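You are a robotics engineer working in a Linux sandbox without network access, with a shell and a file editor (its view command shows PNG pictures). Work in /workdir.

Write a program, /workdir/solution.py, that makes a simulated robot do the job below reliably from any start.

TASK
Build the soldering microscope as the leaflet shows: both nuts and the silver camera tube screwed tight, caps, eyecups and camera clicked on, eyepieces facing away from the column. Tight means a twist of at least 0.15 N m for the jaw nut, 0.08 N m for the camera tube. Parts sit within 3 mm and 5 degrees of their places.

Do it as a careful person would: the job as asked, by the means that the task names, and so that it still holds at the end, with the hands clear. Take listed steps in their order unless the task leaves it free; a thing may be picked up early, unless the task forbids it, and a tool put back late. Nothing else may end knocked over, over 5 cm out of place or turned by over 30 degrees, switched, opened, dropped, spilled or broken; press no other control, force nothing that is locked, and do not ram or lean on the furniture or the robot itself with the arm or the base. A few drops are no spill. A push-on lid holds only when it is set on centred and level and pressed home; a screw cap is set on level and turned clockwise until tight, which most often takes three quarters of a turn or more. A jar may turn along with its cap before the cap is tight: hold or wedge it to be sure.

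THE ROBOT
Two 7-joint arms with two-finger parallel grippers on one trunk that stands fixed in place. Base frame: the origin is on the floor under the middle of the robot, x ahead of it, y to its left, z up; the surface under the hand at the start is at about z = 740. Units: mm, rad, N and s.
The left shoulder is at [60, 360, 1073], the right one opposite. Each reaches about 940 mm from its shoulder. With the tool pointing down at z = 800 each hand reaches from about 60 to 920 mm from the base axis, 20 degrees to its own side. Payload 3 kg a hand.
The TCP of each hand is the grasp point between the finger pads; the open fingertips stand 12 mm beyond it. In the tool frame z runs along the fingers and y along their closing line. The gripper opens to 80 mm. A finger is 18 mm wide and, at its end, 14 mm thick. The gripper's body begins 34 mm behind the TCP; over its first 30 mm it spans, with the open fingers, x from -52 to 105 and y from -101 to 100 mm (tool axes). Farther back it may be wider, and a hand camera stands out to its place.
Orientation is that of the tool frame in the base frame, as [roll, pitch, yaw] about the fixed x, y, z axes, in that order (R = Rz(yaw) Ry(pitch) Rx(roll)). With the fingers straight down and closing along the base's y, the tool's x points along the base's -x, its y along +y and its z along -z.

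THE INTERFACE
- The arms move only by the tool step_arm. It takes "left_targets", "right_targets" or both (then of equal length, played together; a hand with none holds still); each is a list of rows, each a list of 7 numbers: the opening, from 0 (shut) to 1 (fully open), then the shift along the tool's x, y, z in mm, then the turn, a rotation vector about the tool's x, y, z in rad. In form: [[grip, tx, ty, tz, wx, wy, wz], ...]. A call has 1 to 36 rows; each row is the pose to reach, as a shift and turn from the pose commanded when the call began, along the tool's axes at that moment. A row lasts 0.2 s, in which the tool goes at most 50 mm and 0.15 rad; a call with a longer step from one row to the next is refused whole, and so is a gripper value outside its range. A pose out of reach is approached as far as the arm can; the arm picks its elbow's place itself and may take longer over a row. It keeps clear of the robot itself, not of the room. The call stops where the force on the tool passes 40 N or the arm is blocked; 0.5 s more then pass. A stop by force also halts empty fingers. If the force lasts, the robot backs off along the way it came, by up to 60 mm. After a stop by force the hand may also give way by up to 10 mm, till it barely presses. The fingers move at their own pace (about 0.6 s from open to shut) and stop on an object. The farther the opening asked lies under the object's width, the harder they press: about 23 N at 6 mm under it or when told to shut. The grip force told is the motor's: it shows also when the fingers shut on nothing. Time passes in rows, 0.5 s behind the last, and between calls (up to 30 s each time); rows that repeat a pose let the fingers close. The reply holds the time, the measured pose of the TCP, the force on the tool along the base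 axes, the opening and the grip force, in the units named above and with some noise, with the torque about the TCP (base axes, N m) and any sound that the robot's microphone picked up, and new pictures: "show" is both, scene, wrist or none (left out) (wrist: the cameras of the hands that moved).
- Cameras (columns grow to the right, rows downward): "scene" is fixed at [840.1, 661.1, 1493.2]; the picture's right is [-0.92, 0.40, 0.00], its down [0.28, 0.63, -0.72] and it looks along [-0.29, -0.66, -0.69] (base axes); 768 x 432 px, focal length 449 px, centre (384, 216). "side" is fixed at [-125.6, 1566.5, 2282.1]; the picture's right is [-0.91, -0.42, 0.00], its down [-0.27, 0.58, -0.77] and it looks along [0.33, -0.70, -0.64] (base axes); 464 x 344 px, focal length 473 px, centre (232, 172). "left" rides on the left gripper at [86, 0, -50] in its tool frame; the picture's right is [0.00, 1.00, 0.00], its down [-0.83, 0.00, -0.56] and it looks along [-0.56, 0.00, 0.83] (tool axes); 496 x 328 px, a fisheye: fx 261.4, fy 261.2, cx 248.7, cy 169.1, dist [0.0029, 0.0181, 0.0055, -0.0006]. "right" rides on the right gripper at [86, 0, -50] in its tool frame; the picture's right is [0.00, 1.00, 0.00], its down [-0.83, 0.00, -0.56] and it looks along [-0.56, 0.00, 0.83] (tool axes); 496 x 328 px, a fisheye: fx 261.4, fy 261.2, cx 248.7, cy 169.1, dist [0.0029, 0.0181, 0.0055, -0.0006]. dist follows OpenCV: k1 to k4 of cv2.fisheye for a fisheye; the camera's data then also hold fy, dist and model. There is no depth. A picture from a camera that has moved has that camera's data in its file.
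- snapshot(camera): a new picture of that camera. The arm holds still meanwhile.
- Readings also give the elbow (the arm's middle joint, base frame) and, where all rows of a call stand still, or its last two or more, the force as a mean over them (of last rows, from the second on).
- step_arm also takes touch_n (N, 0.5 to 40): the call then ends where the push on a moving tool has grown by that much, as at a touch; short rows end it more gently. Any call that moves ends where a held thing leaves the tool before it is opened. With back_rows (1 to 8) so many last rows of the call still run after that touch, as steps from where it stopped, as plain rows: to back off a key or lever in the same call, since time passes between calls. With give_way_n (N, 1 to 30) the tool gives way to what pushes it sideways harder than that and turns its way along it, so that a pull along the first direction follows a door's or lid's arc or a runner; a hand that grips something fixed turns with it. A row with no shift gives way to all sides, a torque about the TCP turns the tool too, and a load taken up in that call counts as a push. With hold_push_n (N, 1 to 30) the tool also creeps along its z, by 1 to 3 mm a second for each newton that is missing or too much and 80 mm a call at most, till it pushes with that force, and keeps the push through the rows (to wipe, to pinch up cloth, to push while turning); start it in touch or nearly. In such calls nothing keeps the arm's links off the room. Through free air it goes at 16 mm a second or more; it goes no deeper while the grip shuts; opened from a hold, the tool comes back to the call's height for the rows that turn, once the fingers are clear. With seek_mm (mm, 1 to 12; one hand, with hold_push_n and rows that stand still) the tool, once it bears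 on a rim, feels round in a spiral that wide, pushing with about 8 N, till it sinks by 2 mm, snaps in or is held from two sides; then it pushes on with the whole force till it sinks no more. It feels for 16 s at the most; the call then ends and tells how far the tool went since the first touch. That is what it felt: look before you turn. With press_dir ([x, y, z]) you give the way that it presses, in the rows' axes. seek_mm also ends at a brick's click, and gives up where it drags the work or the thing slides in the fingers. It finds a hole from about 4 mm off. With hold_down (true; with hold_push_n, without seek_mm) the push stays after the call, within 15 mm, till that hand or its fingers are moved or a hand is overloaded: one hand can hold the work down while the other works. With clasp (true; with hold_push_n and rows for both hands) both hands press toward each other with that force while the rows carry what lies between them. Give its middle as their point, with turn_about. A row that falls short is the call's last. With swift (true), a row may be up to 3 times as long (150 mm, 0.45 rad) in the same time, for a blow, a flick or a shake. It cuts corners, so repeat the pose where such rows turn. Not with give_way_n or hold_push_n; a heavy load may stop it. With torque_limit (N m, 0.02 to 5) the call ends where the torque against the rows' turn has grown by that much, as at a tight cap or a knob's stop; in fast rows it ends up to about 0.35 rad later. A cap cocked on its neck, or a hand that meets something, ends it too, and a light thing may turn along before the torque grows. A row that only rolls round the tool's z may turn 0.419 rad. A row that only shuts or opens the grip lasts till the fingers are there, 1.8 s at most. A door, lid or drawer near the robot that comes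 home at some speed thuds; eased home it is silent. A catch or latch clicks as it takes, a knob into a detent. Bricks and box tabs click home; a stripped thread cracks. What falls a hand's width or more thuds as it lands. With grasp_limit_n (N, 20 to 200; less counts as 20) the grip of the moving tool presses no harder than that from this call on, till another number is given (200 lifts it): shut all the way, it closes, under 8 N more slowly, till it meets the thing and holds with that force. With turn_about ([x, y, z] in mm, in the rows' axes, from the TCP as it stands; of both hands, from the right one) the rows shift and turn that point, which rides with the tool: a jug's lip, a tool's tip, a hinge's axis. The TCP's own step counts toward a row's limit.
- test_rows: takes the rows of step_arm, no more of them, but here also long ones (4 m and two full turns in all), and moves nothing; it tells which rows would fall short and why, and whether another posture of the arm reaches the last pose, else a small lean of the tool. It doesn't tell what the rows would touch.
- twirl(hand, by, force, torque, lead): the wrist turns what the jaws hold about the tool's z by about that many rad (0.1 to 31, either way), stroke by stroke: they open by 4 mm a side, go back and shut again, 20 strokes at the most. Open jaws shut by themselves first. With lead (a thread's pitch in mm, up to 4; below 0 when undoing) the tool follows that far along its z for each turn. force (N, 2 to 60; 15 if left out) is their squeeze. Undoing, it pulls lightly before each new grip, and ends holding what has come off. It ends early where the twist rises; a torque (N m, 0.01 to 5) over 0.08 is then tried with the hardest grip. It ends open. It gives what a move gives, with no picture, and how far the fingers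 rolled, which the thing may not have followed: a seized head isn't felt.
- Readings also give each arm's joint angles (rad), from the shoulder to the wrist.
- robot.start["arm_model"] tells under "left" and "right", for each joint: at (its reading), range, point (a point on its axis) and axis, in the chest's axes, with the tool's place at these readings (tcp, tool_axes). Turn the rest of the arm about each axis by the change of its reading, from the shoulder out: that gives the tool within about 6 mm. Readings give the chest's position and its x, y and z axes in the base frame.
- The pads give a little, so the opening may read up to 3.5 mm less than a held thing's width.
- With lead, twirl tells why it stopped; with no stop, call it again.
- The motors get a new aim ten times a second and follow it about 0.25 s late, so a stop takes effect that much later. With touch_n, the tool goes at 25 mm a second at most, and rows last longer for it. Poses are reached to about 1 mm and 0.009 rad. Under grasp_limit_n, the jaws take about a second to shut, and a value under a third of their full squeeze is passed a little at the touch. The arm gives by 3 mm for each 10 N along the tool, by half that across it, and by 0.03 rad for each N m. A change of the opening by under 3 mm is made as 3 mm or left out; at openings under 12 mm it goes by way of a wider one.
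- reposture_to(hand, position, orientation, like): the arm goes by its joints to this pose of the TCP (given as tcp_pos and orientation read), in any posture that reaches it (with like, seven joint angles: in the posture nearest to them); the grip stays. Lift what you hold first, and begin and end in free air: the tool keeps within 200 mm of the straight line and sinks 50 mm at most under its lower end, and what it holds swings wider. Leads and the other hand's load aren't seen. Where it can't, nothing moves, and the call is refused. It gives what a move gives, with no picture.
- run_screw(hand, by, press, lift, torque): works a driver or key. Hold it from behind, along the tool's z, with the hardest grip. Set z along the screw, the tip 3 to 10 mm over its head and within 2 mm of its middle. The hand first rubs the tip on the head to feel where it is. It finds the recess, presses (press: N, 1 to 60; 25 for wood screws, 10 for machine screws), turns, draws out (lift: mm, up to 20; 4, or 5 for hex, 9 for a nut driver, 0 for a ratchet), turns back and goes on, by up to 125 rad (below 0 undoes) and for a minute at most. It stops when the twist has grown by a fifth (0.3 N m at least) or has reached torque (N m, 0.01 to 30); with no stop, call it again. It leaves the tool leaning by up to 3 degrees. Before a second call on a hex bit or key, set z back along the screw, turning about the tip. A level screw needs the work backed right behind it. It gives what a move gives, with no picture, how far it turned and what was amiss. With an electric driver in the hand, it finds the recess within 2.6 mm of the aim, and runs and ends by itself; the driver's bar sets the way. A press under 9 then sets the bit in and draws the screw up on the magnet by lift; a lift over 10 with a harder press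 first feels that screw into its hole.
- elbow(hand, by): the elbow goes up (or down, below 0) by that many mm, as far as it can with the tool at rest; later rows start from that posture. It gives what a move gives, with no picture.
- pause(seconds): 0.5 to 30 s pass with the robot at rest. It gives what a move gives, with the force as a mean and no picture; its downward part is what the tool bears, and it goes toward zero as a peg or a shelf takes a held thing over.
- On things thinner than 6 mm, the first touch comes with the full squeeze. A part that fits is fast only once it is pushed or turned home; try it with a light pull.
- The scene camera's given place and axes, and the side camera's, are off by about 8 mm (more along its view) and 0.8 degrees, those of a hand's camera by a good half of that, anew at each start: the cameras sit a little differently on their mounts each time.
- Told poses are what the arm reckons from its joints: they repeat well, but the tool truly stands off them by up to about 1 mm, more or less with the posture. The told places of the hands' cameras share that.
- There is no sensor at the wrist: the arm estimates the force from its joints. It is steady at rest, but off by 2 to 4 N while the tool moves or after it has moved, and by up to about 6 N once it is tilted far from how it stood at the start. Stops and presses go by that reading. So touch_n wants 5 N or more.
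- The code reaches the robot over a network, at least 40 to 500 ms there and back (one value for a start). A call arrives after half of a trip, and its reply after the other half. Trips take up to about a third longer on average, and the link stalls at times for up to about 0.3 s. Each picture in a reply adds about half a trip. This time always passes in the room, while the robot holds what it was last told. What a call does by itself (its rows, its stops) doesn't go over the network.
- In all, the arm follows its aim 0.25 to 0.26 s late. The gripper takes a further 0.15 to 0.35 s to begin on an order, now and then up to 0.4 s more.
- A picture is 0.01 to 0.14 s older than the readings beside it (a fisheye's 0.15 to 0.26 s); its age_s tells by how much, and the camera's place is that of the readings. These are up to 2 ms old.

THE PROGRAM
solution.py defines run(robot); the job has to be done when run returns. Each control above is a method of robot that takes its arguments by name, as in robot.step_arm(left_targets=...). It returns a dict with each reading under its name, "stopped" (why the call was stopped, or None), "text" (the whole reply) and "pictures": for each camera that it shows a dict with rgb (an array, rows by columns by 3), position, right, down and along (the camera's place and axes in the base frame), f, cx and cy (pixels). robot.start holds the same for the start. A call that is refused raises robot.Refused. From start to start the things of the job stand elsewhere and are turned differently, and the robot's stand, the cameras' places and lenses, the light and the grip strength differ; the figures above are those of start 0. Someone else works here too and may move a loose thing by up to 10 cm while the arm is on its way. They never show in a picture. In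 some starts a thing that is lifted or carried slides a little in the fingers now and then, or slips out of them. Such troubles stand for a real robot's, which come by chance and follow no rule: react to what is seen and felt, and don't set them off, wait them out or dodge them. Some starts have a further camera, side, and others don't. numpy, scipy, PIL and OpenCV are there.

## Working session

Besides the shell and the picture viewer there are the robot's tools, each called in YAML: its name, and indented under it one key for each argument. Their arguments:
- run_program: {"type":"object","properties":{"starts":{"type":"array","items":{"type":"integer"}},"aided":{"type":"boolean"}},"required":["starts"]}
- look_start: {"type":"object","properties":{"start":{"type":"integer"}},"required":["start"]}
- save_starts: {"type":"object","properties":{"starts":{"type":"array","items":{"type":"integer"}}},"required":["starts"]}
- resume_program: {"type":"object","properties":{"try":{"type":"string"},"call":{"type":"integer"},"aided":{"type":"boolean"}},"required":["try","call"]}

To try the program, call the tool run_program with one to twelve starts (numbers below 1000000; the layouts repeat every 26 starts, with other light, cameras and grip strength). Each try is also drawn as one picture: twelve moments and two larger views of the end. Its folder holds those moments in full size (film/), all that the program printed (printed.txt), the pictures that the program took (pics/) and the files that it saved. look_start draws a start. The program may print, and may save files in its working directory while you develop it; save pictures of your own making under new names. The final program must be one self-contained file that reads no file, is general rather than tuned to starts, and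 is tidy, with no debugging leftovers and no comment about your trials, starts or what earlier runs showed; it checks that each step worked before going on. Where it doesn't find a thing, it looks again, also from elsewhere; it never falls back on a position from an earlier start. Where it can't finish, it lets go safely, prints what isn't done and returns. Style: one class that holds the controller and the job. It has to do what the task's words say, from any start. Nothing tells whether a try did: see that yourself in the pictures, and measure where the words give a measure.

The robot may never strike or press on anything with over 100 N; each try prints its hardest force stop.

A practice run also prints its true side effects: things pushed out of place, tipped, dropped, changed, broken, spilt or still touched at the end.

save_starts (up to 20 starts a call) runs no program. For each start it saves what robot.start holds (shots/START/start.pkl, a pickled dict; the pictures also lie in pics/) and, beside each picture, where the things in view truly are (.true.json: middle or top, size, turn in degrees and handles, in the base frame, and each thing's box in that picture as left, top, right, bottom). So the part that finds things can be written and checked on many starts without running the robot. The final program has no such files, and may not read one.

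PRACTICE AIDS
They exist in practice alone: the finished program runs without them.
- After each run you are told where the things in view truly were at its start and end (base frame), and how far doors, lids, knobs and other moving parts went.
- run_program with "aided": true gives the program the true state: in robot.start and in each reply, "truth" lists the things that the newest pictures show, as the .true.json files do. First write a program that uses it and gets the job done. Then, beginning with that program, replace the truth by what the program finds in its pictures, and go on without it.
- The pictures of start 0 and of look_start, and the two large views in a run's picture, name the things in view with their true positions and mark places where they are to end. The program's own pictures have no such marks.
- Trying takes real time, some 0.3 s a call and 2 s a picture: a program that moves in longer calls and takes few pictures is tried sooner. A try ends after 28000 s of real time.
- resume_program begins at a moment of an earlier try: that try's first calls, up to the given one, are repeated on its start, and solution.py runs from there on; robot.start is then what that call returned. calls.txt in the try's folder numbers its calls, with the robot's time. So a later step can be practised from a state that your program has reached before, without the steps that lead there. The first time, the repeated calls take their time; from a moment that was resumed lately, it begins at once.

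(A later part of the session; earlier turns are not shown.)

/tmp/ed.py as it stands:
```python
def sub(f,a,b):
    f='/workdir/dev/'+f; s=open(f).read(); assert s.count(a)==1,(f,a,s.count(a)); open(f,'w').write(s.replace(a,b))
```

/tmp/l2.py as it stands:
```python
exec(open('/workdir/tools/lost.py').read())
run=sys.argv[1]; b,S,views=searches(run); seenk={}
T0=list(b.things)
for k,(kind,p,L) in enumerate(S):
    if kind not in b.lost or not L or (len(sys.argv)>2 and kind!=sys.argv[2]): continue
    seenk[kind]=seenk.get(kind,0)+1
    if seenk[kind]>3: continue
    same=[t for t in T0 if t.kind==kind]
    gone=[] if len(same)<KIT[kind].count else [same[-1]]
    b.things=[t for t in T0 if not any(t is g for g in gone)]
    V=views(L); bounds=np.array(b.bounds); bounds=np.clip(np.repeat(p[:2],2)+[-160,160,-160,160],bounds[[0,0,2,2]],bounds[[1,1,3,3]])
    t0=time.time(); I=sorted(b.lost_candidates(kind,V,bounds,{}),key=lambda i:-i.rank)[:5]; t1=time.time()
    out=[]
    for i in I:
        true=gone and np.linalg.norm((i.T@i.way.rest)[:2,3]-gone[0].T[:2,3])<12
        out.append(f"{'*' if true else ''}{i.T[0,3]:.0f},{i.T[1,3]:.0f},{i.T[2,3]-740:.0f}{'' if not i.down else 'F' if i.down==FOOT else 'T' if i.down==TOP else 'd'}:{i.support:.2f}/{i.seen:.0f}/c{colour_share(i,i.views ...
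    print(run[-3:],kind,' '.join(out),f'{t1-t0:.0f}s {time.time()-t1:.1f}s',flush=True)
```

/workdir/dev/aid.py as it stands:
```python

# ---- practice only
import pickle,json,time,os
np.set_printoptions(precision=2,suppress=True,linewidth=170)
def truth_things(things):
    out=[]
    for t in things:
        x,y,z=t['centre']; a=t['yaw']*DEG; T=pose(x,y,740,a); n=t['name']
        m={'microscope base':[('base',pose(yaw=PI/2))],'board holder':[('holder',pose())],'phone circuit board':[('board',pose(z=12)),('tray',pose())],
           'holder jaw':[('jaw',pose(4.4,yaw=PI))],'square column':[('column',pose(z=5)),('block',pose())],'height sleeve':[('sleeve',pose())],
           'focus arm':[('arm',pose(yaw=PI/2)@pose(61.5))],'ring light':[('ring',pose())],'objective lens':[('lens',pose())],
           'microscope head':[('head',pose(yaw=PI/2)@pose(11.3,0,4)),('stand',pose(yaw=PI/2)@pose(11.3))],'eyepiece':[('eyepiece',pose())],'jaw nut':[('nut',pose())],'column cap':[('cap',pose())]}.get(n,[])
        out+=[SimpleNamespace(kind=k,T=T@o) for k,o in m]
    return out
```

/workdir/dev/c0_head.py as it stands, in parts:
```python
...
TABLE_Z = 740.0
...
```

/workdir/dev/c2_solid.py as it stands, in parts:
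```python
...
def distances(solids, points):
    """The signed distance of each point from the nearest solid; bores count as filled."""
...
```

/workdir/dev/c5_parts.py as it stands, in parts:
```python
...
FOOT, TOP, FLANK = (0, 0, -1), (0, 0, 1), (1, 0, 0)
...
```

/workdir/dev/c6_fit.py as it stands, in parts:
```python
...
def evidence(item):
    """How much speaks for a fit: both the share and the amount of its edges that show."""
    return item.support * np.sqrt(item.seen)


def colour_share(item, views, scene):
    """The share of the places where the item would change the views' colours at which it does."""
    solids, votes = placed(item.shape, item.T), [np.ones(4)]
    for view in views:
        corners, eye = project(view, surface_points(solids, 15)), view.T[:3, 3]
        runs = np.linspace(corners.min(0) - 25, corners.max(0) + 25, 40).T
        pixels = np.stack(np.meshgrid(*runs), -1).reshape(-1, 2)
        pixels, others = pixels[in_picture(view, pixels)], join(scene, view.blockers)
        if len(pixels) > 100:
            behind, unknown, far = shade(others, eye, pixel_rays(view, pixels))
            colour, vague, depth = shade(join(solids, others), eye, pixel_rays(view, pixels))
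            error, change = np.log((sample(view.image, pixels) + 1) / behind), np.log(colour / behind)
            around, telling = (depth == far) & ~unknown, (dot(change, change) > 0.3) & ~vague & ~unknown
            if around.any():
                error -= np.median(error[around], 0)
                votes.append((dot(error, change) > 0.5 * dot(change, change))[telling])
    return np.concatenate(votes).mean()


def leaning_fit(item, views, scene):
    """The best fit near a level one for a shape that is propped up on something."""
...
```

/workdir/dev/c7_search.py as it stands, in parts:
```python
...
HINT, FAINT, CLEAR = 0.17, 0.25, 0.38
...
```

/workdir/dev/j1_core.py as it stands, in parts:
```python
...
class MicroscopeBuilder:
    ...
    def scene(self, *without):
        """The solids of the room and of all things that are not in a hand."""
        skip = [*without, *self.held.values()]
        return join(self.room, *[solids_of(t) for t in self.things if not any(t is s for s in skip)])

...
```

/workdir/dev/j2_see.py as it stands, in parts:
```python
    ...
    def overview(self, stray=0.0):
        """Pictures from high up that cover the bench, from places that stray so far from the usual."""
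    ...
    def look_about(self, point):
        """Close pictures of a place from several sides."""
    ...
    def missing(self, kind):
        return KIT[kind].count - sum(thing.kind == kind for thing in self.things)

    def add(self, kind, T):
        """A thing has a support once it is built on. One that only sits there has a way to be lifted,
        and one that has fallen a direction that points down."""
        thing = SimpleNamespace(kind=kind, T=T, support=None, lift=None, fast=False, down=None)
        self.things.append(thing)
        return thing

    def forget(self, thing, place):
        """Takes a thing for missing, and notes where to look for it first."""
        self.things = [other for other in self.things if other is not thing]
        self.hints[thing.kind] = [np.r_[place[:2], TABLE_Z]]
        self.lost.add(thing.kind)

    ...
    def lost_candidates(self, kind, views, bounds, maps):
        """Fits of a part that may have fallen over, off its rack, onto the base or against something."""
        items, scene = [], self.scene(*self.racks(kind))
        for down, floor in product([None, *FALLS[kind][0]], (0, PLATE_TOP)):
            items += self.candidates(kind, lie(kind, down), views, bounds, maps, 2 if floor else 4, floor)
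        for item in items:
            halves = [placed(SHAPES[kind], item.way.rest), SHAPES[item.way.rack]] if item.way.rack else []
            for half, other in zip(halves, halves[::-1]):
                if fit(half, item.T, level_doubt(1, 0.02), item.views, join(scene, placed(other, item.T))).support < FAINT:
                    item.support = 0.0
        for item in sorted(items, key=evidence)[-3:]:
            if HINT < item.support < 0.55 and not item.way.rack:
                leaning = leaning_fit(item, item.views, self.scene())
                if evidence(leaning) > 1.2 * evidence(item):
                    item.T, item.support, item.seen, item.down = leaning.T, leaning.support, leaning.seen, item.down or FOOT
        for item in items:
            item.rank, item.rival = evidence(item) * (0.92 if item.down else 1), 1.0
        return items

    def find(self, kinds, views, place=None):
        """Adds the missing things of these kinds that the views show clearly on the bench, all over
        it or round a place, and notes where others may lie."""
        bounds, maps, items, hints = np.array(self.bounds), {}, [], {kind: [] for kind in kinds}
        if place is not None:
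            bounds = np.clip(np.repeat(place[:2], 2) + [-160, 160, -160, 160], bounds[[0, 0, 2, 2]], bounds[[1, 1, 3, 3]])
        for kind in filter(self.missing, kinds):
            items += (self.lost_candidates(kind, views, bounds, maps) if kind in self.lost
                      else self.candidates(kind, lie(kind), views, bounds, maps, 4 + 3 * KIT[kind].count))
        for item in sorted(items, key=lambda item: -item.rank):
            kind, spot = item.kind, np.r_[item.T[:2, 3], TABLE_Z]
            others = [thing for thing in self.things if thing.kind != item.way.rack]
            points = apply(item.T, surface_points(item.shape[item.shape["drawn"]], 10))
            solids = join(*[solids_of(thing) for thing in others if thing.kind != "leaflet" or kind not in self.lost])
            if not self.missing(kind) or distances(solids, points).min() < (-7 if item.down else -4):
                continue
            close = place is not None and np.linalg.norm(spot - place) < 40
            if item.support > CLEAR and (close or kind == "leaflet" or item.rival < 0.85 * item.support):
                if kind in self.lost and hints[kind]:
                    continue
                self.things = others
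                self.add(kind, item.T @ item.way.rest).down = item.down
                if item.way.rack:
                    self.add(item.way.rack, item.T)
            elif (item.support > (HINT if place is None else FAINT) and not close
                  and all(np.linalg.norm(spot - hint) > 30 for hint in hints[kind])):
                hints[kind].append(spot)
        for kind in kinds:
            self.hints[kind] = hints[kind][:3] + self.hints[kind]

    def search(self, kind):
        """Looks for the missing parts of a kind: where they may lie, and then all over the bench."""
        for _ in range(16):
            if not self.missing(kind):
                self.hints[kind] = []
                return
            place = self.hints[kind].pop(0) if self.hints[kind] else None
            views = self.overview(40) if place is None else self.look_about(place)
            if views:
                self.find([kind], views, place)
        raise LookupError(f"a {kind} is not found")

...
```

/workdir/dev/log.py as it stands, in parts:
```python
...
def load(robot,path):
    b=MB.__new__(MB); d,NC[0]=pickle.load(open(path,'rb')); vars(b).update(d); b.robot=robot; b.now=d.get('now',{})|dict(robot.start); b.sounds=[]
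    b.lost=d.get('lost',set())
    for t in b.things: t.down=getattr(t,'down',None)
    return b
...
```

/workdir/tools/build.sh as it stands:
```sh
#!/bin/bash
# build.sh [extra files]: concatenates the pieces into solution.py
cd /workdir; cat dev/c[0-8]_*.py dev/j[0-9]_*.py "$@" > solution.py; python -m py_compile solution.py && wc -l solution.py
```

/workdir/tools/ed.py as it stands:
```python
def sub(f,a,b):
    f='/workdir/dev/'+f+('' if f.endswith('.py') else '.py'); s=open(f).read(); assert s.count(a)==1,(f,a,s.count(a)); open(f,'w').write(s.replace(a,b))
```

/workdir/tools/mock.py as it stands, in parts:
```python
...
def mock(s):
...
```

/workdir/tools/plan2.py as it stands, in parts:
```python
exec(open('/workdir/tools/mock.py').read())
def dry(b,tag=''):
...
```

```bash
cd /workdir && cat > /tmp/f4.py <<'EOF'
exec(open('/workdir/tools/ed.py').read())
sub('j2_see','''        for item in sorted(items, key=evidence)[-3:]:
            if HINT < item.support < 0.55 and not item.way.rack:
                leaning = leaning_fit(item, item.views, self.scene())
                if evidence(leaning) > 1.2 * evidence(item):
                    item.T, item.support, item.seen, item.down = leaning.T, leaning.support, leaning.seen, item.down or FOOT
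        for item in items:
            item.rank, item.rival = evidence(item) * (0.92 if item.down else 1), 1.0
        return items
''','''        for item in sorted(items, key=lambda item: evidence(item) * credit(item, item.views, scene))[-3:]:
            if HINT < item.support < 0.55 and not item.way.rack:
                leaning = leaning_fit(item, item.views, self.scene())
                if evidence(leaning) > 1.2 * evidence(item):
                    item.T, item.support, item.seen, item.down = leaning.T, leaning.support, leaning.seen, item.down or FOOT
        for item in items:
            item.support *= credit(item, item.views, scene)
            item.rank, item.rival = evidence(item) * (0.92 if item.down else 1), 1.0
        return items
''')
sub('c6_fit','''def colour_share(item, views, scene):
    """The share of the places where the item would change the views' colours at which it does."""
''','''def credit(item, views, scene):
    """How far to believe a fit, from 0 to 1: the views have to show enough of it, and its colours."""
''')
sub('c6_fit','''    return np.concatenate(votes).mean()
''','''    return min(np.concatenate(votes).mean() / 0.65, 1) ** 2 * min(item.seen / 70, 1)
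''')
sub('j2_see','''            if not self.missing(kind) or distances(solids, points).min() < (-7 if item.down else -4):
                continue
''','''            if (not self.missing(kind) or distances(solids, points).min() < (-7 if item.down else -4)
                    or kind in self.lost and distances(solids, points.mean(0)) < 0):
                continue
''')
sub('j2_see','''        for _ in range(16):
            if not self.missing(kind):
                self.hints[kind] = []
                return
            place = self.hints[kind].pop(0) if self.hints[kind] else None
            views = self.overview(40) if place is None else self.look_about(place)
''','''        visited = []
        for _ in range(16):
            if not self.missing(kind):
                self.hints[kind] = []
                return
            self.hints[kind] = [hint for hint in self.hints[kind]
                                if all(np.linalg.norm(hint - place) > 25 for place in visited)]
            place = self.hints[kind].pop(0) if self.hints[kind] else None
            visited = [] if place is None else [*visited, place]
            views = self.overview(40) if place is None else self.look_about(place)
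''')
sub('j2_see','''        """Takes a thing for missing, and notes where to look for it first."""
        self.things = [other for other in self.things if other is not thing]
        self.hints[thing.kind] = [np.r_[place[:2], TABLE_Z]]
''','''        """Takes a thing for missing, and notes where to look for it: at that place and where it lay."""
        self.things = [other for other in self.things if other is not thing]
        self.hints[thing.kind] = [np.r_[spot[:2], TABLE_Z] for spot in (place, thing.found_at)]
''')
sub('j2_see','''SimpleNamespace(kind=kind, T=T, support=None, lift=None, fast=False, down=None)''','''SimpleNamespace(kind=kind, T=T, found_at=T[:3, 3], support=None, lift=None, fast=False, down=None)''')
sub('log',"for t in b.things: t.down=getattr(t,'down',None)","for t in b.things: t.down=getattr(t,'down',None); t.found_at=getattr(t,'found_at',t.T[:3,3])")
s=open('tools/mock.py').read().replace("for t in b.things: t.down=getattr(t,'down',None)","for t in b.things: t.down=getattr(t,'down',None); t.found_at=getattr(t,'found_at',t.T[:3,3])"); open('tools/mock.py','w').write(s)
EOF
python /tmp/f4.py; tools/build.sh dev/aid.py dev/log.py; sed -i 's/colour_share/credit/' /tmp/l2.py; export OMP_NUM_THREADS=1 OPENBLAS_NUM_THREADS=1; python /tmp/l2.py 033_start109 cup | cut -c1-170
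```

```text
2364 solution.py
109 cup 447,-26,20T:0.79/203/c1.00 449,-26,18F:0.58/280/c1.00 611,63,-1F:0.44/79/c1.00 587,67,0:0.20/47/c0.67 454,-131,-0d:0.11/131/c0.34 8s 0.2s
109 cup 447,-22,16F:0.64/222/c1.00 447,-26,19T:0.73/160/c1.00 447,-30,10d:0.58/169/c1.00 461,-132,-1d:0.21/149/c0.74 453,-122,0:0.10/136/c0.73 9s 0.2s
109 cup 447,-25,20T:0.78/278/c1.00 449,-22,16F:0.59/355/c1.00 451,-121,1T:0.21/191/c0.62 451,-130,-2d:0.11/172/c0.41 474,-130,-2d:0.10/171/c0.42 10s 0.3s
```

```bash
cd /workdir && python - <<'EOF'
exec(open('/workdir/tools/ed.py').read())
sub('j2_see','item.rank, item.rival = evidence(item) * (0.92 if item.down else 1), 1.0','item.rank, item.rival = item.support * item.seen ** 0.25 * (0.92 if item.down else 1), 1.0')
EOF
tools/build.sh dev/aid.py dev/log.py; python -m pyflakes solution.py 2>&1 | head; mkdir -p bak/dev_035 && cp dev/*.py bak/dev_035/
```

```text
2364 solution.py
python3.13: No module named pyflakes
```

run_program:
  starts: [113,114,115,116]

```text
start 113: the program ran to its end; ended at 2520 s after 1150 calls; force stops 0; side effects: none; picture: runs/035_start113/film.png
truly, at the start (base frame, mm): microscope base middle [649.0, 65.0, 775.0], turned -90.0 degrees; board holder middle [670.0, 348.0, 758.0], turned 85.0 degrees; phone circuit board middle [590.0, 211.0, 754.0], turned -109.0 degrees; holder jaw middle [506.0, 266.0, 745.0], turned -49.0 degrees; holder jaw middle [472.0, 119.0, 745.0], turned 2.0 degrees; square column middle [867.0, 146.0, 845.0], turned -61.0 degrees; height sleeve middle [736.0, 219.0, 775.0], turned -114.0 degrees; focus arm middle [840.0, 341.0, 769.0], turned 94.0 degrees; ring light middle [548.0, -196.0, 758.0], turned 83.0 degrees; objective lens middle [752.0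, -364.0, 754.0], turned -44.0 degrees; microscope head middle [744.0, -125.0, 806.0], turned -90.0 degrees; eyepiece middle [747.0, -217.0, 763.0], turned 179.0 degrees; eyepiece middle [473.0, -137.0, 763.0], turned 55.0 degrees; jaw nut middle [636.0, -145.0, 747.0], turned -101.0 degrees; jaw nut middle [850.0, 16.0, 747.0], turned -178.0 degrees; column cap middle [587.0, 344.0, 748.0], turned -174.0 degrees
truly, at the end (base frame, mm): microscope base middle [649.0, 65.0, 775.0], turned -91.0 degrees; board holder middle [624.0, 65.0, 778.0], turned 89.0 degrees; phone circuit board middle [623.0, 65.0, 780.0], turned 89.0 degrees; holder jaw middle [624.0, 108.0, 785.0], turned 89.0 degrees; holder jaw middle [623.0, 22.0, 785.0], turned -91.0 degrees; square column middle [733.0, 65.0, 860.0], turned -91.0 degrees; height sleeve middle [733.0, 65.0, 845.0], turned 139.0 degrees; focus arm middle [670.0, 66.0, 908.0], turned -91.0 degrees; ring light middle [624.0, 67.0, 886.0], turned 87.0 degrees; objective lens middle [624.0, 68.0, 901.0], turned -2.0 degrees; microscope head middle [612.0, 68.0, 956.0], turned -91.0 degrees; eyepiece middle [572.0, 100.0, 1012.0], turned -102.0 degrees; eyepiece middle [571.0, 39.0, 1012.0], turned 107.0 degrees; jaw nut middle [623.0, 18.0, 797.0], turned -99.0 degrees; jaw nut middle [624.0, 112.0, 797.0], turned 5.0 degrees; column cap middle [732.0, 66.0, 956.0], turned 179.0 degrees
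#574 TROUBLE the cap is not where it was; #574 SEARCH ['cap'] [586. 343.]; #615 SEARCH ['cap'] [802. 455.]; #648 not in: cap; #662 not in: cap; #676 not in: cap; #690 not in: cap; #692 TROUBLE it does not go on; #692 ASIDE cap [795. 451.]; #713 ASIDE cap [547. 395.]; #723 SEARCH ['cap'] [554. 395.]; #739 ASIDE cap [555. 395.]; #750 SEARCH ['cap'] [552. 395.]; #878 slid tube [-10   7 -16]; #879 slid tube [ 8 -9 15]; #880 slid tube [-10   7 -15]; #881 slid tube [ 8 -9 15]; #963 SCREWED tube 3 -2.1
calls 1150 clock 2519.4 cpu 289

start 114: the program ran to its end; ended at 3079 s after 1385 calls; force stops 0; side effects: none; picture: runs/035_start114/film.png
truly, at the start (base frame, mm): microscope base middle [697.0, -65.0, 775.0], turned -94.0 degrees; board holder middle [627.0, 145.0, 758.0], turned -77.0 degrees; phone circuit board middle [498.0, 117.0, 754.0], turned -92.0 degrees; holder jaw middle [520.0, 192.0, 745.0], turned -115.0 degrees; holder jaw middle [546.0, 332.0, 745.0], turned 69.0 degrees; square column middle [779.0, 111.0, 845.0], turned -108.0 degrees; height sleeve middle [852.0, 288.0, 775.0], turned 130.0 degrees; focus arm middle [730.0, 260.0, 769.0], turned -179.0 degrees; ring light middle [832.0, -348.0, 758.0], turned -170.0 degrees; objective lens middle [486.0, -355.0, 754.0], turned -99.0 degrees; microscope head middle [689.0, -276.0, 806.0], turned -106.0 degrees; eyepiece middle [527.0, -84.0, 763.0], turned -30.0 degrees; eyepiece middle [703.0, -383.0, 763.0], turned 160.0 degrees; jaw nut middle [462.0, -45.0, 747.0], turned -97.0 degrees; jaw nut middle [519.0, 48.0, 747.0], turned 33.0 degrees; column cap middle [853.0, 196.0, 748.0], turned -126.0 degrees
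truly, at the end (base frame, mm): microscope base middle [697.0, -65.0, 775.0], turned -94.0 degrees; board holder middle [672.0, -63.0, 778.0], turned 86.0 degrees; phone circuit board middle [672.0, -64.0, 780.0], turned -94.0 degrees; holder jaw middle [675.0, -20.0, 785.0], turned 86.0 degrees; holder jaw middle [669.0, -107.0, 785.0], turned -95.0 degrees; square column middle [781.0, -70.0, 860.0], turned -94.0 degrees; height sleeve middle [781.0, -71.0, 845.0], turned 97.0 degrees; focus arm middle [718.0, -66.0, 908.0], turned -94.0 degrees; ring light middle [672.0, -63.0, 886.0], turned -157.0 degrees; objective lens middle [672.0, -62.0, 901.0], turned -87.0 degrees; microscope head middle [661.0, -61.0, 956.0], turned -94.0 degrees; eyepiece middle [618.0, -89.0, 1012.0], turned -119.0 degrees; eyepiece middle [622.0, -28.0, 1012.0], turned 72.0 degrees; jaw nut middle [675.0, -16.0, 797.0], turned -116.0 degrees; jaw nut middle [669.0, -110.0, 797.0], turned -48.0 degrees; column cap middle [780.0, -70.0, 956.0], turned -94.0 degrees
27 not in: column; #845 not in: column; #862 not in: column; #864 TROUBLE it does not go on; #864 ASIDE column [781. 111.]; #915 ASIDE sleeve [566. 320.]; #1165 SCREWED tube 3 -0.1; #1227 TROUBLE the eyepiece is not in the fingers; #1229 SEARCH ['eyepiece'] [ 703. -384.]; #1237 SEARCH ['eyepiece'] [ 635. -452.]; #1253 ASIDE eyepiece [ 566. -400.]; #1264 SEARCH ['eyepiece'] [ 566. -400.]; #1340 slid cup [ 6 -6 10]; #1341 slid cup [ -7   5 -13]; #1361 slid cup [ 6 -6  9]; #1367 slid cup [-6  5 -8]
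calls 1385 clock 3078.8 cpu 307

start 115: the program ran to its end; ended at 658 s after 262 calls; force stops 0; side effects: none; picture: runs/035_start115/film.png
truly, at the start (base frame, mm): microscope base middle [713.0, 60.0, 775.0], turned -90.0 degrees; board holder middle [627.0, 457.0, 758.0], turned -93.0 degrees; phone circuit board middle [591.0, 234.0, 754.0], turned -58.0 degrees; holder jaw middle [617.0, 335.0, 745.0], turned -170.0 degrees; holder jaw middle [558.0, 373.0, 745.0], turned 171.0 degrees; square column middle [911.0, 105.0, 845.0], turned -100.0 degrees; height sleeve middle [704.0, 197.0, 775.0], turned 37.0 degrees; focus arm middle [877.0, 400.0, 769.0], turned 173.0 degrees; ring light middle [857.0, -149.0, 758.0], turned -114.0 degrees; objective lens middle [676.0, -355.0, 754.0], turned -112.0 degrees; microscope head middle [701.0, -150.0, 806.0], turned -97.0 degrees; eyepiece middle [834.0, -233.0, 763.0], turned 104.0 degrees; eyepiece middle [516.0, -287.0, 763.0], turned 52.0 degrees; jaw nut middle [533.0, 153.0, 747.0], turned 106.0 degrees; jaw nut middle [644.0, -62.0, 747.0], turned 62.0 degrees; column cap middle [812.0, 192.0, 748.0], turned -172.0 degrees
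truly, at the end (base frame, mm): microscope base middle [713.0, 60.0, 775.0], turned -90.0 degrees; board holder middle [688.0, 60.0, 778.0], turned -90.0 degrees; phone circuit board middle [688.0, 60.0, 780.0], turned -90.0 degrees; holder jaw middle [688.0, 16.0, 785.0], turned -90.0 degrees; holder jaw middle [550.0, 348.0, 757.0], turned 160.0 degrees; square column middle [911.0, 105.0, 845.0], turned -100.0 degrees; height sleeve middle [704.0, 197.0, 775.0], turned 37.0 degrees; focus arm middle [877.0, 400.0, 769.0], turned 173.0 degrees; ring light middle [857.0, -149.0, 758.0], turned -114.0 degrees; objective lens middle [676.0, -355.0, 754.0], turned -112.0 degrees; microscope head middle [701.0, -150.0, 806.0], turned -97.0 degrees; eyepiece middle [834.0, -233.0, 763.0], turned 104.0 degrees; eyepiece middle [516.0, -287.0, 763.0], turned 52.0 degrees; jaw nut middle [533.0, 153.0, 747.0], turned 106.0 degrees; jaw nut middle [644.0, -62.0, 747.0], turned 62.0 degrees; column cap middle [812.0, 192.0, 748.0], turned -172.0 degrees
Stopped, as no hand can get at the jaw. Not done: second jaw, first nut, second nut, column, sleeve, arm, cap, ring, lens, head, tube, camera, first eyepiece, second eyepiece, first cup, second cup.
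#152 SEARCH ['jaw'] [553. 373.]; #160 SEARCH ['jaw'] [584. 268.]; #168 SEARCH ['jaw'] [665. 150.]; #177 SEARCH ['jaw'] [598. 205.]; #185 SEARCH ['jaw'] [648.  64.]; #193 SEARCH ['jaw'] [481.  82.]; #201 SEARCH ['jaw'] [787. 152.]; #240 SEARCH ['jaw'] [579.  25.]; #249 SEARCH ['jaw'] [631. -37.]; #260 TROUBLE no hand can get at the jaw; #260 TROUBLE no hand can get at the jaw; #260 TROUBLE no hand can get at the jaw; #260 TROUBLE no hand can get at the jaw; #260 TROUBLE no hand can get at the jaw
calls 262 clock 657.5 cpu 1674

start 116: the program ran to its end; ended at 1641 s after 882 calls; force stops 0; side effects: none; picture: runs/035_start116/film.png
truly, at the start (base frame, mm): microscope base middle [693.0, 17.0, 775.0], turned -87.0 degrees; board holder middle [638.0, 260.0, 758.0], turned 116.0 degrees; phone circuit board middle [509.0, 173.0, 754.0], turned -95.0 degrees; holder jaw middle [516.0, 269.0, 745.0], turned 13.0 degrees; holder jaw middle [468.0, 449.0, 745.0], turned -104.0 degrees; square column middle [819.0, 186.0, 845.0], turned -81.0 degrees; height sleeve middle [544.0, 458.0, 775.0], turned 84.0 degrees; focus arm middle [761.0, 407.0, 769.0], turned -176.0 degrees; ring light middle [700.0, -377.0, 758.0], turned -90.0 degrees; objective lens middle [560.0, -285.0, 754.0], turned 79.0 degrees; microscope head middle [793.0, -143.0, 806.0], turned -86.0 degrees; eyepiece middle [475.0, -199.0, 763.0], turned 61.0 degrees; eyepiece middle [535.0, -365.0, 763.0], turned 96.0 degrees; jaw nut middle [454.0, 350.0, 747.0], turned -11.0 degrees; jaw nut middle [486.0, -52.0, 747.0], turned 135.0 degrees; column cap middle [524.0, 78.0, 748.0], turned -95.0 degrees
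truly, at the end (base frame, mm): microscope base middle [693.0, 18.0, 775.0], turned -87.0 degrees; board holder middle [668.0, 17.0, 778.0], turned 92.0 degrees; phone circuit board middle [668.0, 17.0, 780.0], turned -88.0 degrees; holder jaw middle [670.0, -26.0, 785.0], turned -88.0 degrees; holder jaw middle [666.0, 60.0, 785.0], turned 92.0 degrees; square column middle [777.0, 22.0, 860.0], turned -87.0 degrees; height sleeve middle [777.0, 22.0, 845.0], turned -123.0 degrees; focus arm middle [714.0, 19.0, 908.0], turned -87.0 degrees; ring light middle [668.0, 18.0, 886.0], turned -59.0 degrees; objective lens middle [668.0, 18.0, 901.0], turned 80.0 degrees; microscope head middle [656.0, 18.0, 956.0], turned -87.0 degrees; eyepiece middle [614.0, 47.0, 1012.0], turned 107.0 degrees; eyepiece middle [617.0, -14.0, 1012.0], turned -173.0 degrees; jaw nut middle [666.0, 64.0, 797.0], turned 7.0 degrees; jaw nut middle [670.0, -30.0, 797.0], turned 107.0 degrees; column cap middle [776.0, 23.0, 956.0], turned -87.0 degrees
#49 SEARCH ['leaflet', 'jaw'] [466. 445.]; #57 SEARCH ['leaflet', 'jaw'] [519. 269.]; #299 SCREWED first nut 3 -2.5; #421 SCREWED second nut 3 -2.1; #712 SCREWED tube 3 -1.7
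calls 882 clock 1640.7 cpu 240
```

```bash
cd /workdir; cat tools/tr.sh; tools/tr.sh 035_start115 128 160 230
```

```text
#!/bin/bash
# tr.sh run from to : trace between call numbers
awk -v a=$2 -v b=$3 '/^  #[0-9]+ /{n=substr($1,2)+0} n>=a&&n<=b' runs/$1/trace.txt | sed -e 's/  */ /g' -e 's/ t=[0-9.]*//' -e 's/step_ //' -e "s/\['show'\]/L/" -e 's/\[\] //' -e 's/ err \[.*//' -e 's/stops so far.*//' -e 's/the commanded pose.*//' | cut -c1-${4:-170}
 #128 l L p=[743.4 -16.6 859.6] F=[ 1.3 0. -0.5] Tz=0.0 w=33.4 g=40.4 
 #129 l L p=[633.4 -47.3 859.4] F=[0.2 0.4 1.2] Tz=0.0 w=33.4 g=40.1 
 #130 l p=[687.5 12.8 858.9] F=[-0.9 0.7 -0.3] Tz=-0.07 w=33.4 g=40.1 
 [38] gauge jaw sup 0.69 seen 309 move [ 0.5 0.18 0.64 -0.19 -2.32 -0.32]
 [39] gauge jaw sup 0.70 seen 308 move [ 0.66 0.23 1.12 -0.16 -2.61 -0.27]
 [40] gauge jaw sup 0.70 seen 308 move [ 0.66 0.23 1.13 -0.15 -2.63 -0.27]
* slid jaw [ 0.5 0.6 -2.3]
 [41] locate_work base+holder+board sup 0.50 seen 1207 move [-0.15 -0.32 0.03 0.01 -0.08 0.09]
 [42] insert holder sup 0.55 seen 460 move [ 0.1 0.04 0.02 0. -0.01 -0.17]
 #131 l L p=[688. 12.7 821.9] F=[-0.2 0.6 -1.2] Tz=-0.1 w=33.4 g=39.7 
 [43] gauge jaw sup 0.72 seen 118 move [ 0.09 0.03 0.13 -0.1 -0.21 -0.08]
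 [44] gauge jaw sup 0.72 seen 118 move [ 0.16 0.07 0.49 -0.09 -0.34 -0.05]
 [45] gauge jaw sup 0.72 seen 118 move [ 0.15 0.07 0.5 -0.09 -0.35 -0.05]
 #132 l ['touch_n'] p=[687.9 12.6 812.8] F=[ 1.1 -0.6 0.9] Tz=0.02 w=33.4 g=39.9 
 #133 l ['touch_n'] p=[688.6 12.4 797.5] F=[ 0.6 -0.2 2.1] Tz=0.14 w=33.4 g=40.2 stopped in row 15 (left hand): touch
 #134 l p=[688.6 12.4 797.5] F=[ 0.4 -0.2 2. ] Tz=0.14 w=33.4 g=39.8 
* inserted True [ 0.03 -0.4 3.02 -0.07 -0. -0.31] []
 #135 l p=[688.6 12.4 797.5] F=[ 1.3 -0.4 1.8] Tz=0.12 w=43.6 g=0.0 
 #136 l p=[688.2 12.5 812.4] F=[-0.4 1.1 -0.6] Tz=-0.09 w=43.6 g=0.1 
 #137 l p=[688.5 12. 860.3] F=[ 0.1 -0.8 0.1] Tz=-0.03 w=43.6 g=0.0 
 #138 l L p=[688.9 12.3 859.8] F=[0.6 0.1 0.9] Tz=-0.01 w=43.6 g=0.0 
 #139 l L p=[668.3 -47.4 859.5] F=[-0.4 -0.9 -0.6] Tz=-0.01 w=43.6 g=0.0 
 #140 l L p=[708.7 -47.6 860. ] F=[ 0.5 0.5 -0.2] Tz=-0.01 w=43.6 g=0.0 
 #141 l p=[688.1 11.3 859.6] F=[ 3.7 0.3 -1.2] Tz=0.02 w=43.6 g=0.1 
 [46] locate_work base+holder+board sup 0.51 seen 911 move [ 0.05 -0.06 0.03 0.01 -0.06 -0.01]
 [47] check_seat jaw sup 0.75 seen 285 move [-0.41 0.15 -0.21 -0.11 -1.04 -0.17]
* off jaw [-0.41 0.15 -0.21 -0.11 -1.04 -0.17]
== before second jaw call 141 clock 292.7 cpu 75
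* pick jaw [553.77 373.29 739.46] left 0 [ 0. 0. 14.8] 0.0 0.6 0.9
 #142 repos l p=[687.4 11.9 899.4] F=[ 1.8 1.1 -0.4] Tz=0.0 w=43.6 g=0.1 
 #143 repos l p=[553.8 372.9 824.1] F=[1.4 0.6 0.5] Tz=0.07 w=43.6 g=0.0 
 #144 l L p=[553.9 372.9 824.1] F=[1.4 1.1 0.8] Tz=0.1 w=43.6 g=0.0 
 [48] pick jaw sup 0.63 seen 68 move [-0.69 0.16 0.39 -0. -0. 0.09]
 #145 l L p=[552.8 373.8 779.8] F=[ 1.1 1.4 -0.4] Tz=-0.06 w=43.6 g=0.0 
 [49] pick jaw sup 0.61 seen 66 move [ 0.36 0.09 -0.36 -0. -0. -0.22]
 [50] pick jaw sup 0.63 seen 130 move [-0.14 -0.04 0.08 -0. -0. 0.11]
 #146 l ['touch_n'] p=[553.4 373.5 754.3] F=[1. 0.5 1.1] Tz=0.06 w=43.6 g=0.0 
 #147 l p=[553.4 373.5 754.2] F=[1. 0.4 1.2] Tz=0.07 w=33.4 g=40.3 
 #148 l p=[553.1 373.6 769.2] F=[1.3 2.4 0. ] Tz=-0.17 w=33.4 g=39.8 
 #149 l p=[553.2 373.5 823.8] F=[0.3 0.2 1.8] Tz=-0.08 w=19.6 g=0.1 stopped in row 2 (left hand): the held thing left the tool; 
 #150 pause r ['seconds'] p=[ 330.3 -369.3 1300. ] F=[-0.8 2.2 -0.1] Tz=0.07 w=80.1 g=0.0 
* TROUBLE the jaw is not in the fingers
 #151 pause r ['seconds'] p=[ 330.3 -369.3 1300. ] F=[-0.8 2.2 -0.1] Tz=0.06 w=80.1 g=0.0 
 #152 l p=[553.2 373.4 823.8] F=[0.3 0.5 1.5] Tz=-0.08 w=43.6 g=0.0 
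* SEARCH ['jaw'] [553. 373.]
 #153 repos l p=[544.6 385.7 860.3] F=[-1. 0.5 0. ] Tz=0.0 w=43.6 g=0.0 
 #154 l L p=[544.6 385.6 860.2] F=[-1.1 0.6 0.2] Tz=0.01 w=43.6 g=0.2 
 #155 repos l p=[581.1 372.9 858.2] F=[-0.4 0.7 0.4] Tz=-0.04 w=43.6 g=0.0 
 #156 l L p=[581. 372.7 858.1] F=[0.2 0.7 0.3] Tz=0.02 w=43.6 g=0.0 
 #157 repos l p=[515.1 370.1 856. ] F=[ 2. 0.1 -1.2] Tz=-0.02 w=43.6 g=0.0 
 #158 l L p=[515.1 370.1 855.8] F=[ 1.9 0. -1.5] Tz=-0.01 w=43.6 g=0.0 
 #159 repos l p=[548.8 359.7 860.6] F=[-0.1 -1.1 -1. ] Tz=-0.07 w=43.6 g=0.1 
 #160 l L p=[548.8 359.8 860.6] F=[-0.1 -1.2 -1.1] Tz=-0.04 w=43.6 g=0.1 
 cand jaw 548,344,9d(-1,0,0):0.33/204 584,268,3d(0,0,1):0.27/170 560,284,-1d(0,0,1):0.13/145 550,336,-0:0.10/222 490,498,-1d(-1,0,0):0.11/116
* SEARCH ['jaw'] [584. 268.]
```

View /workdir/runs/035_start115/film.png

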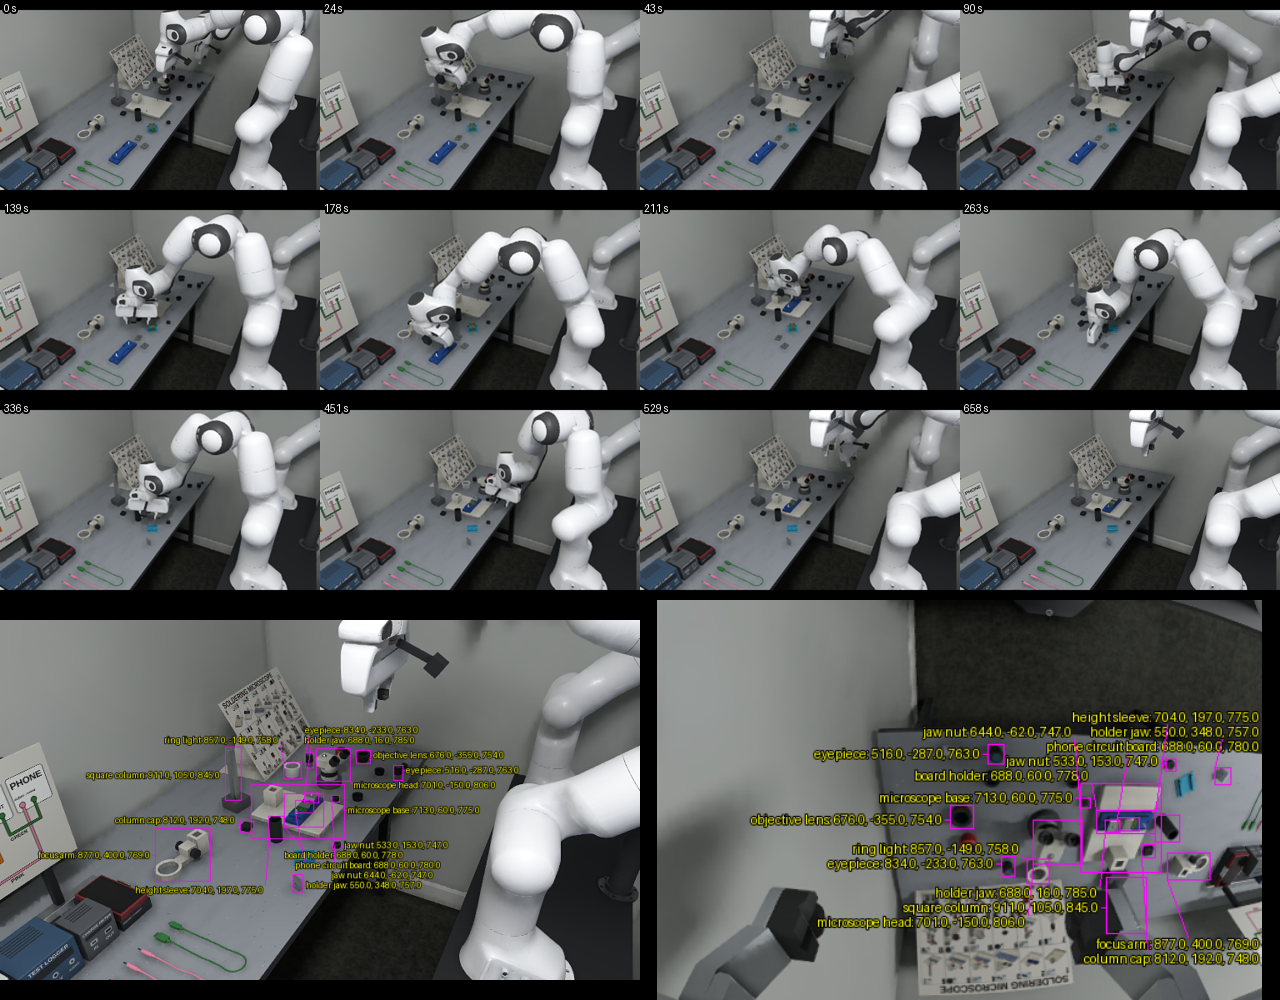

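```bash
cd /workdir && python - <<'EOF'
import glob,re
for d in sorted(glob.glob('runs/0[23][0-9]_*')):
    if d[5:8] in('032','034'): continue
    try: L=open(d+'/trace.txt').read().split('\n')
    except: continue
    pick=None;k0=0; n=0
    for i,l in enumerate(L):
        if l.startswith('* pick'): pick=l.split()[2]; k0=i; n+=1
        if 'left the tool' in l and l.startswith('  #') :
            calls=[x for x in L[k0:i+1] if x.startswith('  #')]
            print(d[5:],pick,'pick#',n,'call+',len(calls),re.sub(r'\s+',' ',l[:l.index(' F=')]),l[l.index(' w='):l.index(' t=')],l[l.index(' t='):].split(' ',2)[2][:22],'thud' if 'thud' in l+L[i+1]+L[i+2] else '')
    print(d[5:],'picks',n) if n>15 else 0
EOF
```

```text
023_start0 None pick# 0 call+ 66  #645 step_ r ['show'] p=[ 474.1 -187.6 827.3]  w=32.7 stopped in row 4 (righ 
028_start13 picks 19
028_start17 picks 20
031_start1 picks 16
031_start13 picks 20
031_start17 arm pick# 9 call+ 7  #541 step_ l [] p=[527.9 333.3 863.9]  w=29.9 g=0.1 stops so far: 1, the h 
031_start20 jaw pick# 5 call+ 8  #180 step_ l ['show'] p=[430.6 360.6 826.9]  w=23.5 g=0.1 stopped in row 1 (left 
031_start20 lens pick# 14 call+ 11  #636 repos r [] p=[ 497.4 -156.3 945.1]  w=41.3 g=0.0 heard: thud | stopped  thud
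031_start20 eyepiece pick# 20 call+ 11  #888 repos r [] p=[ 515.6 -297.7 952.6]  w=18.7 g=0.0 heard: thud | stopped  thud
031_start20 picks 20
031_start21 picks 20
031_start23 cup pick# 21 call+ 9  #837 step_ r ['show'] p=[ 457.6 -176.4 824.1]  w=27.8 g=2.2 stopped in row 1 (righ 
031_start23 picks 23
031_start24 picks 21
031_start25 picks 21
031_start3 picks 21
031_start36 picks 19
033_start104 picks 19
033_start105 holder pick# 1 call+ 7  #83 step_ l [] p=[498.8 403.4 836.9]  w=31.9 g=0.1 stopped in row 2 (left 
033_start105 picks 20
033_start106 picks 24
033_start107 cup pick# 19 call+ 7  #1061 step_ r [] p=[ 428.3 -123.3 756.9]  w=28.1 g=3.0 stopped in row 2 (righ 
033_start107 picks 22
033_start108 sleeve pick# 8 call+ 8  #437 step_ l [] p=[776.8 189.7 867.6]  w=25.5 g=0.2 stopped in row 2 (left 
033_start108 head pick# 14 call+ 8  #597 step_ r [] p=[ 839.2 -156.1 899.1]  w=45.8 g=0.0 stopped in row 2 (righ 
033_start108 picks 23
033_start109 picks 19
033_start110 picks 21
033_start111 cup pick# 21 call+ 6  #984 step_ r [] p=[490. -54.8 757.9]  w=27.3 g=2.3 stopped in row 2 (righ 
033_start111 picks 22
033_start112 picks 20
033_start122 picks 22
035_start113 cup pick# 25 call+ 6  #1123 step_ r [] p=[ 583.6 -322.4 755.4]  w=21.6 g=7.5 stopped in row 2 (righ 
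035_start113 picks 25
035_start114 eyepiece pick# 22 call+ 8  #1226 step_ r [] p=[ 703. -384. 844.8]  w=15.2 g=0.2 stopped in row 2 (righ 
035_start114 picks 27
035_start115 jaw pick# 4 call+ 8  #149 step_ l [] p=[553.2 373.5 823.8]  w=19.6 g=0.1 stopped in row 2 (left 
035_start116 cup pick# 19 call+ 7  #855 step_ r [] p=[ 480.8 -119.9 755.2]  w=20.7 g=13.9 stopped in row 2 (righ 
035_start116 picks 19
```

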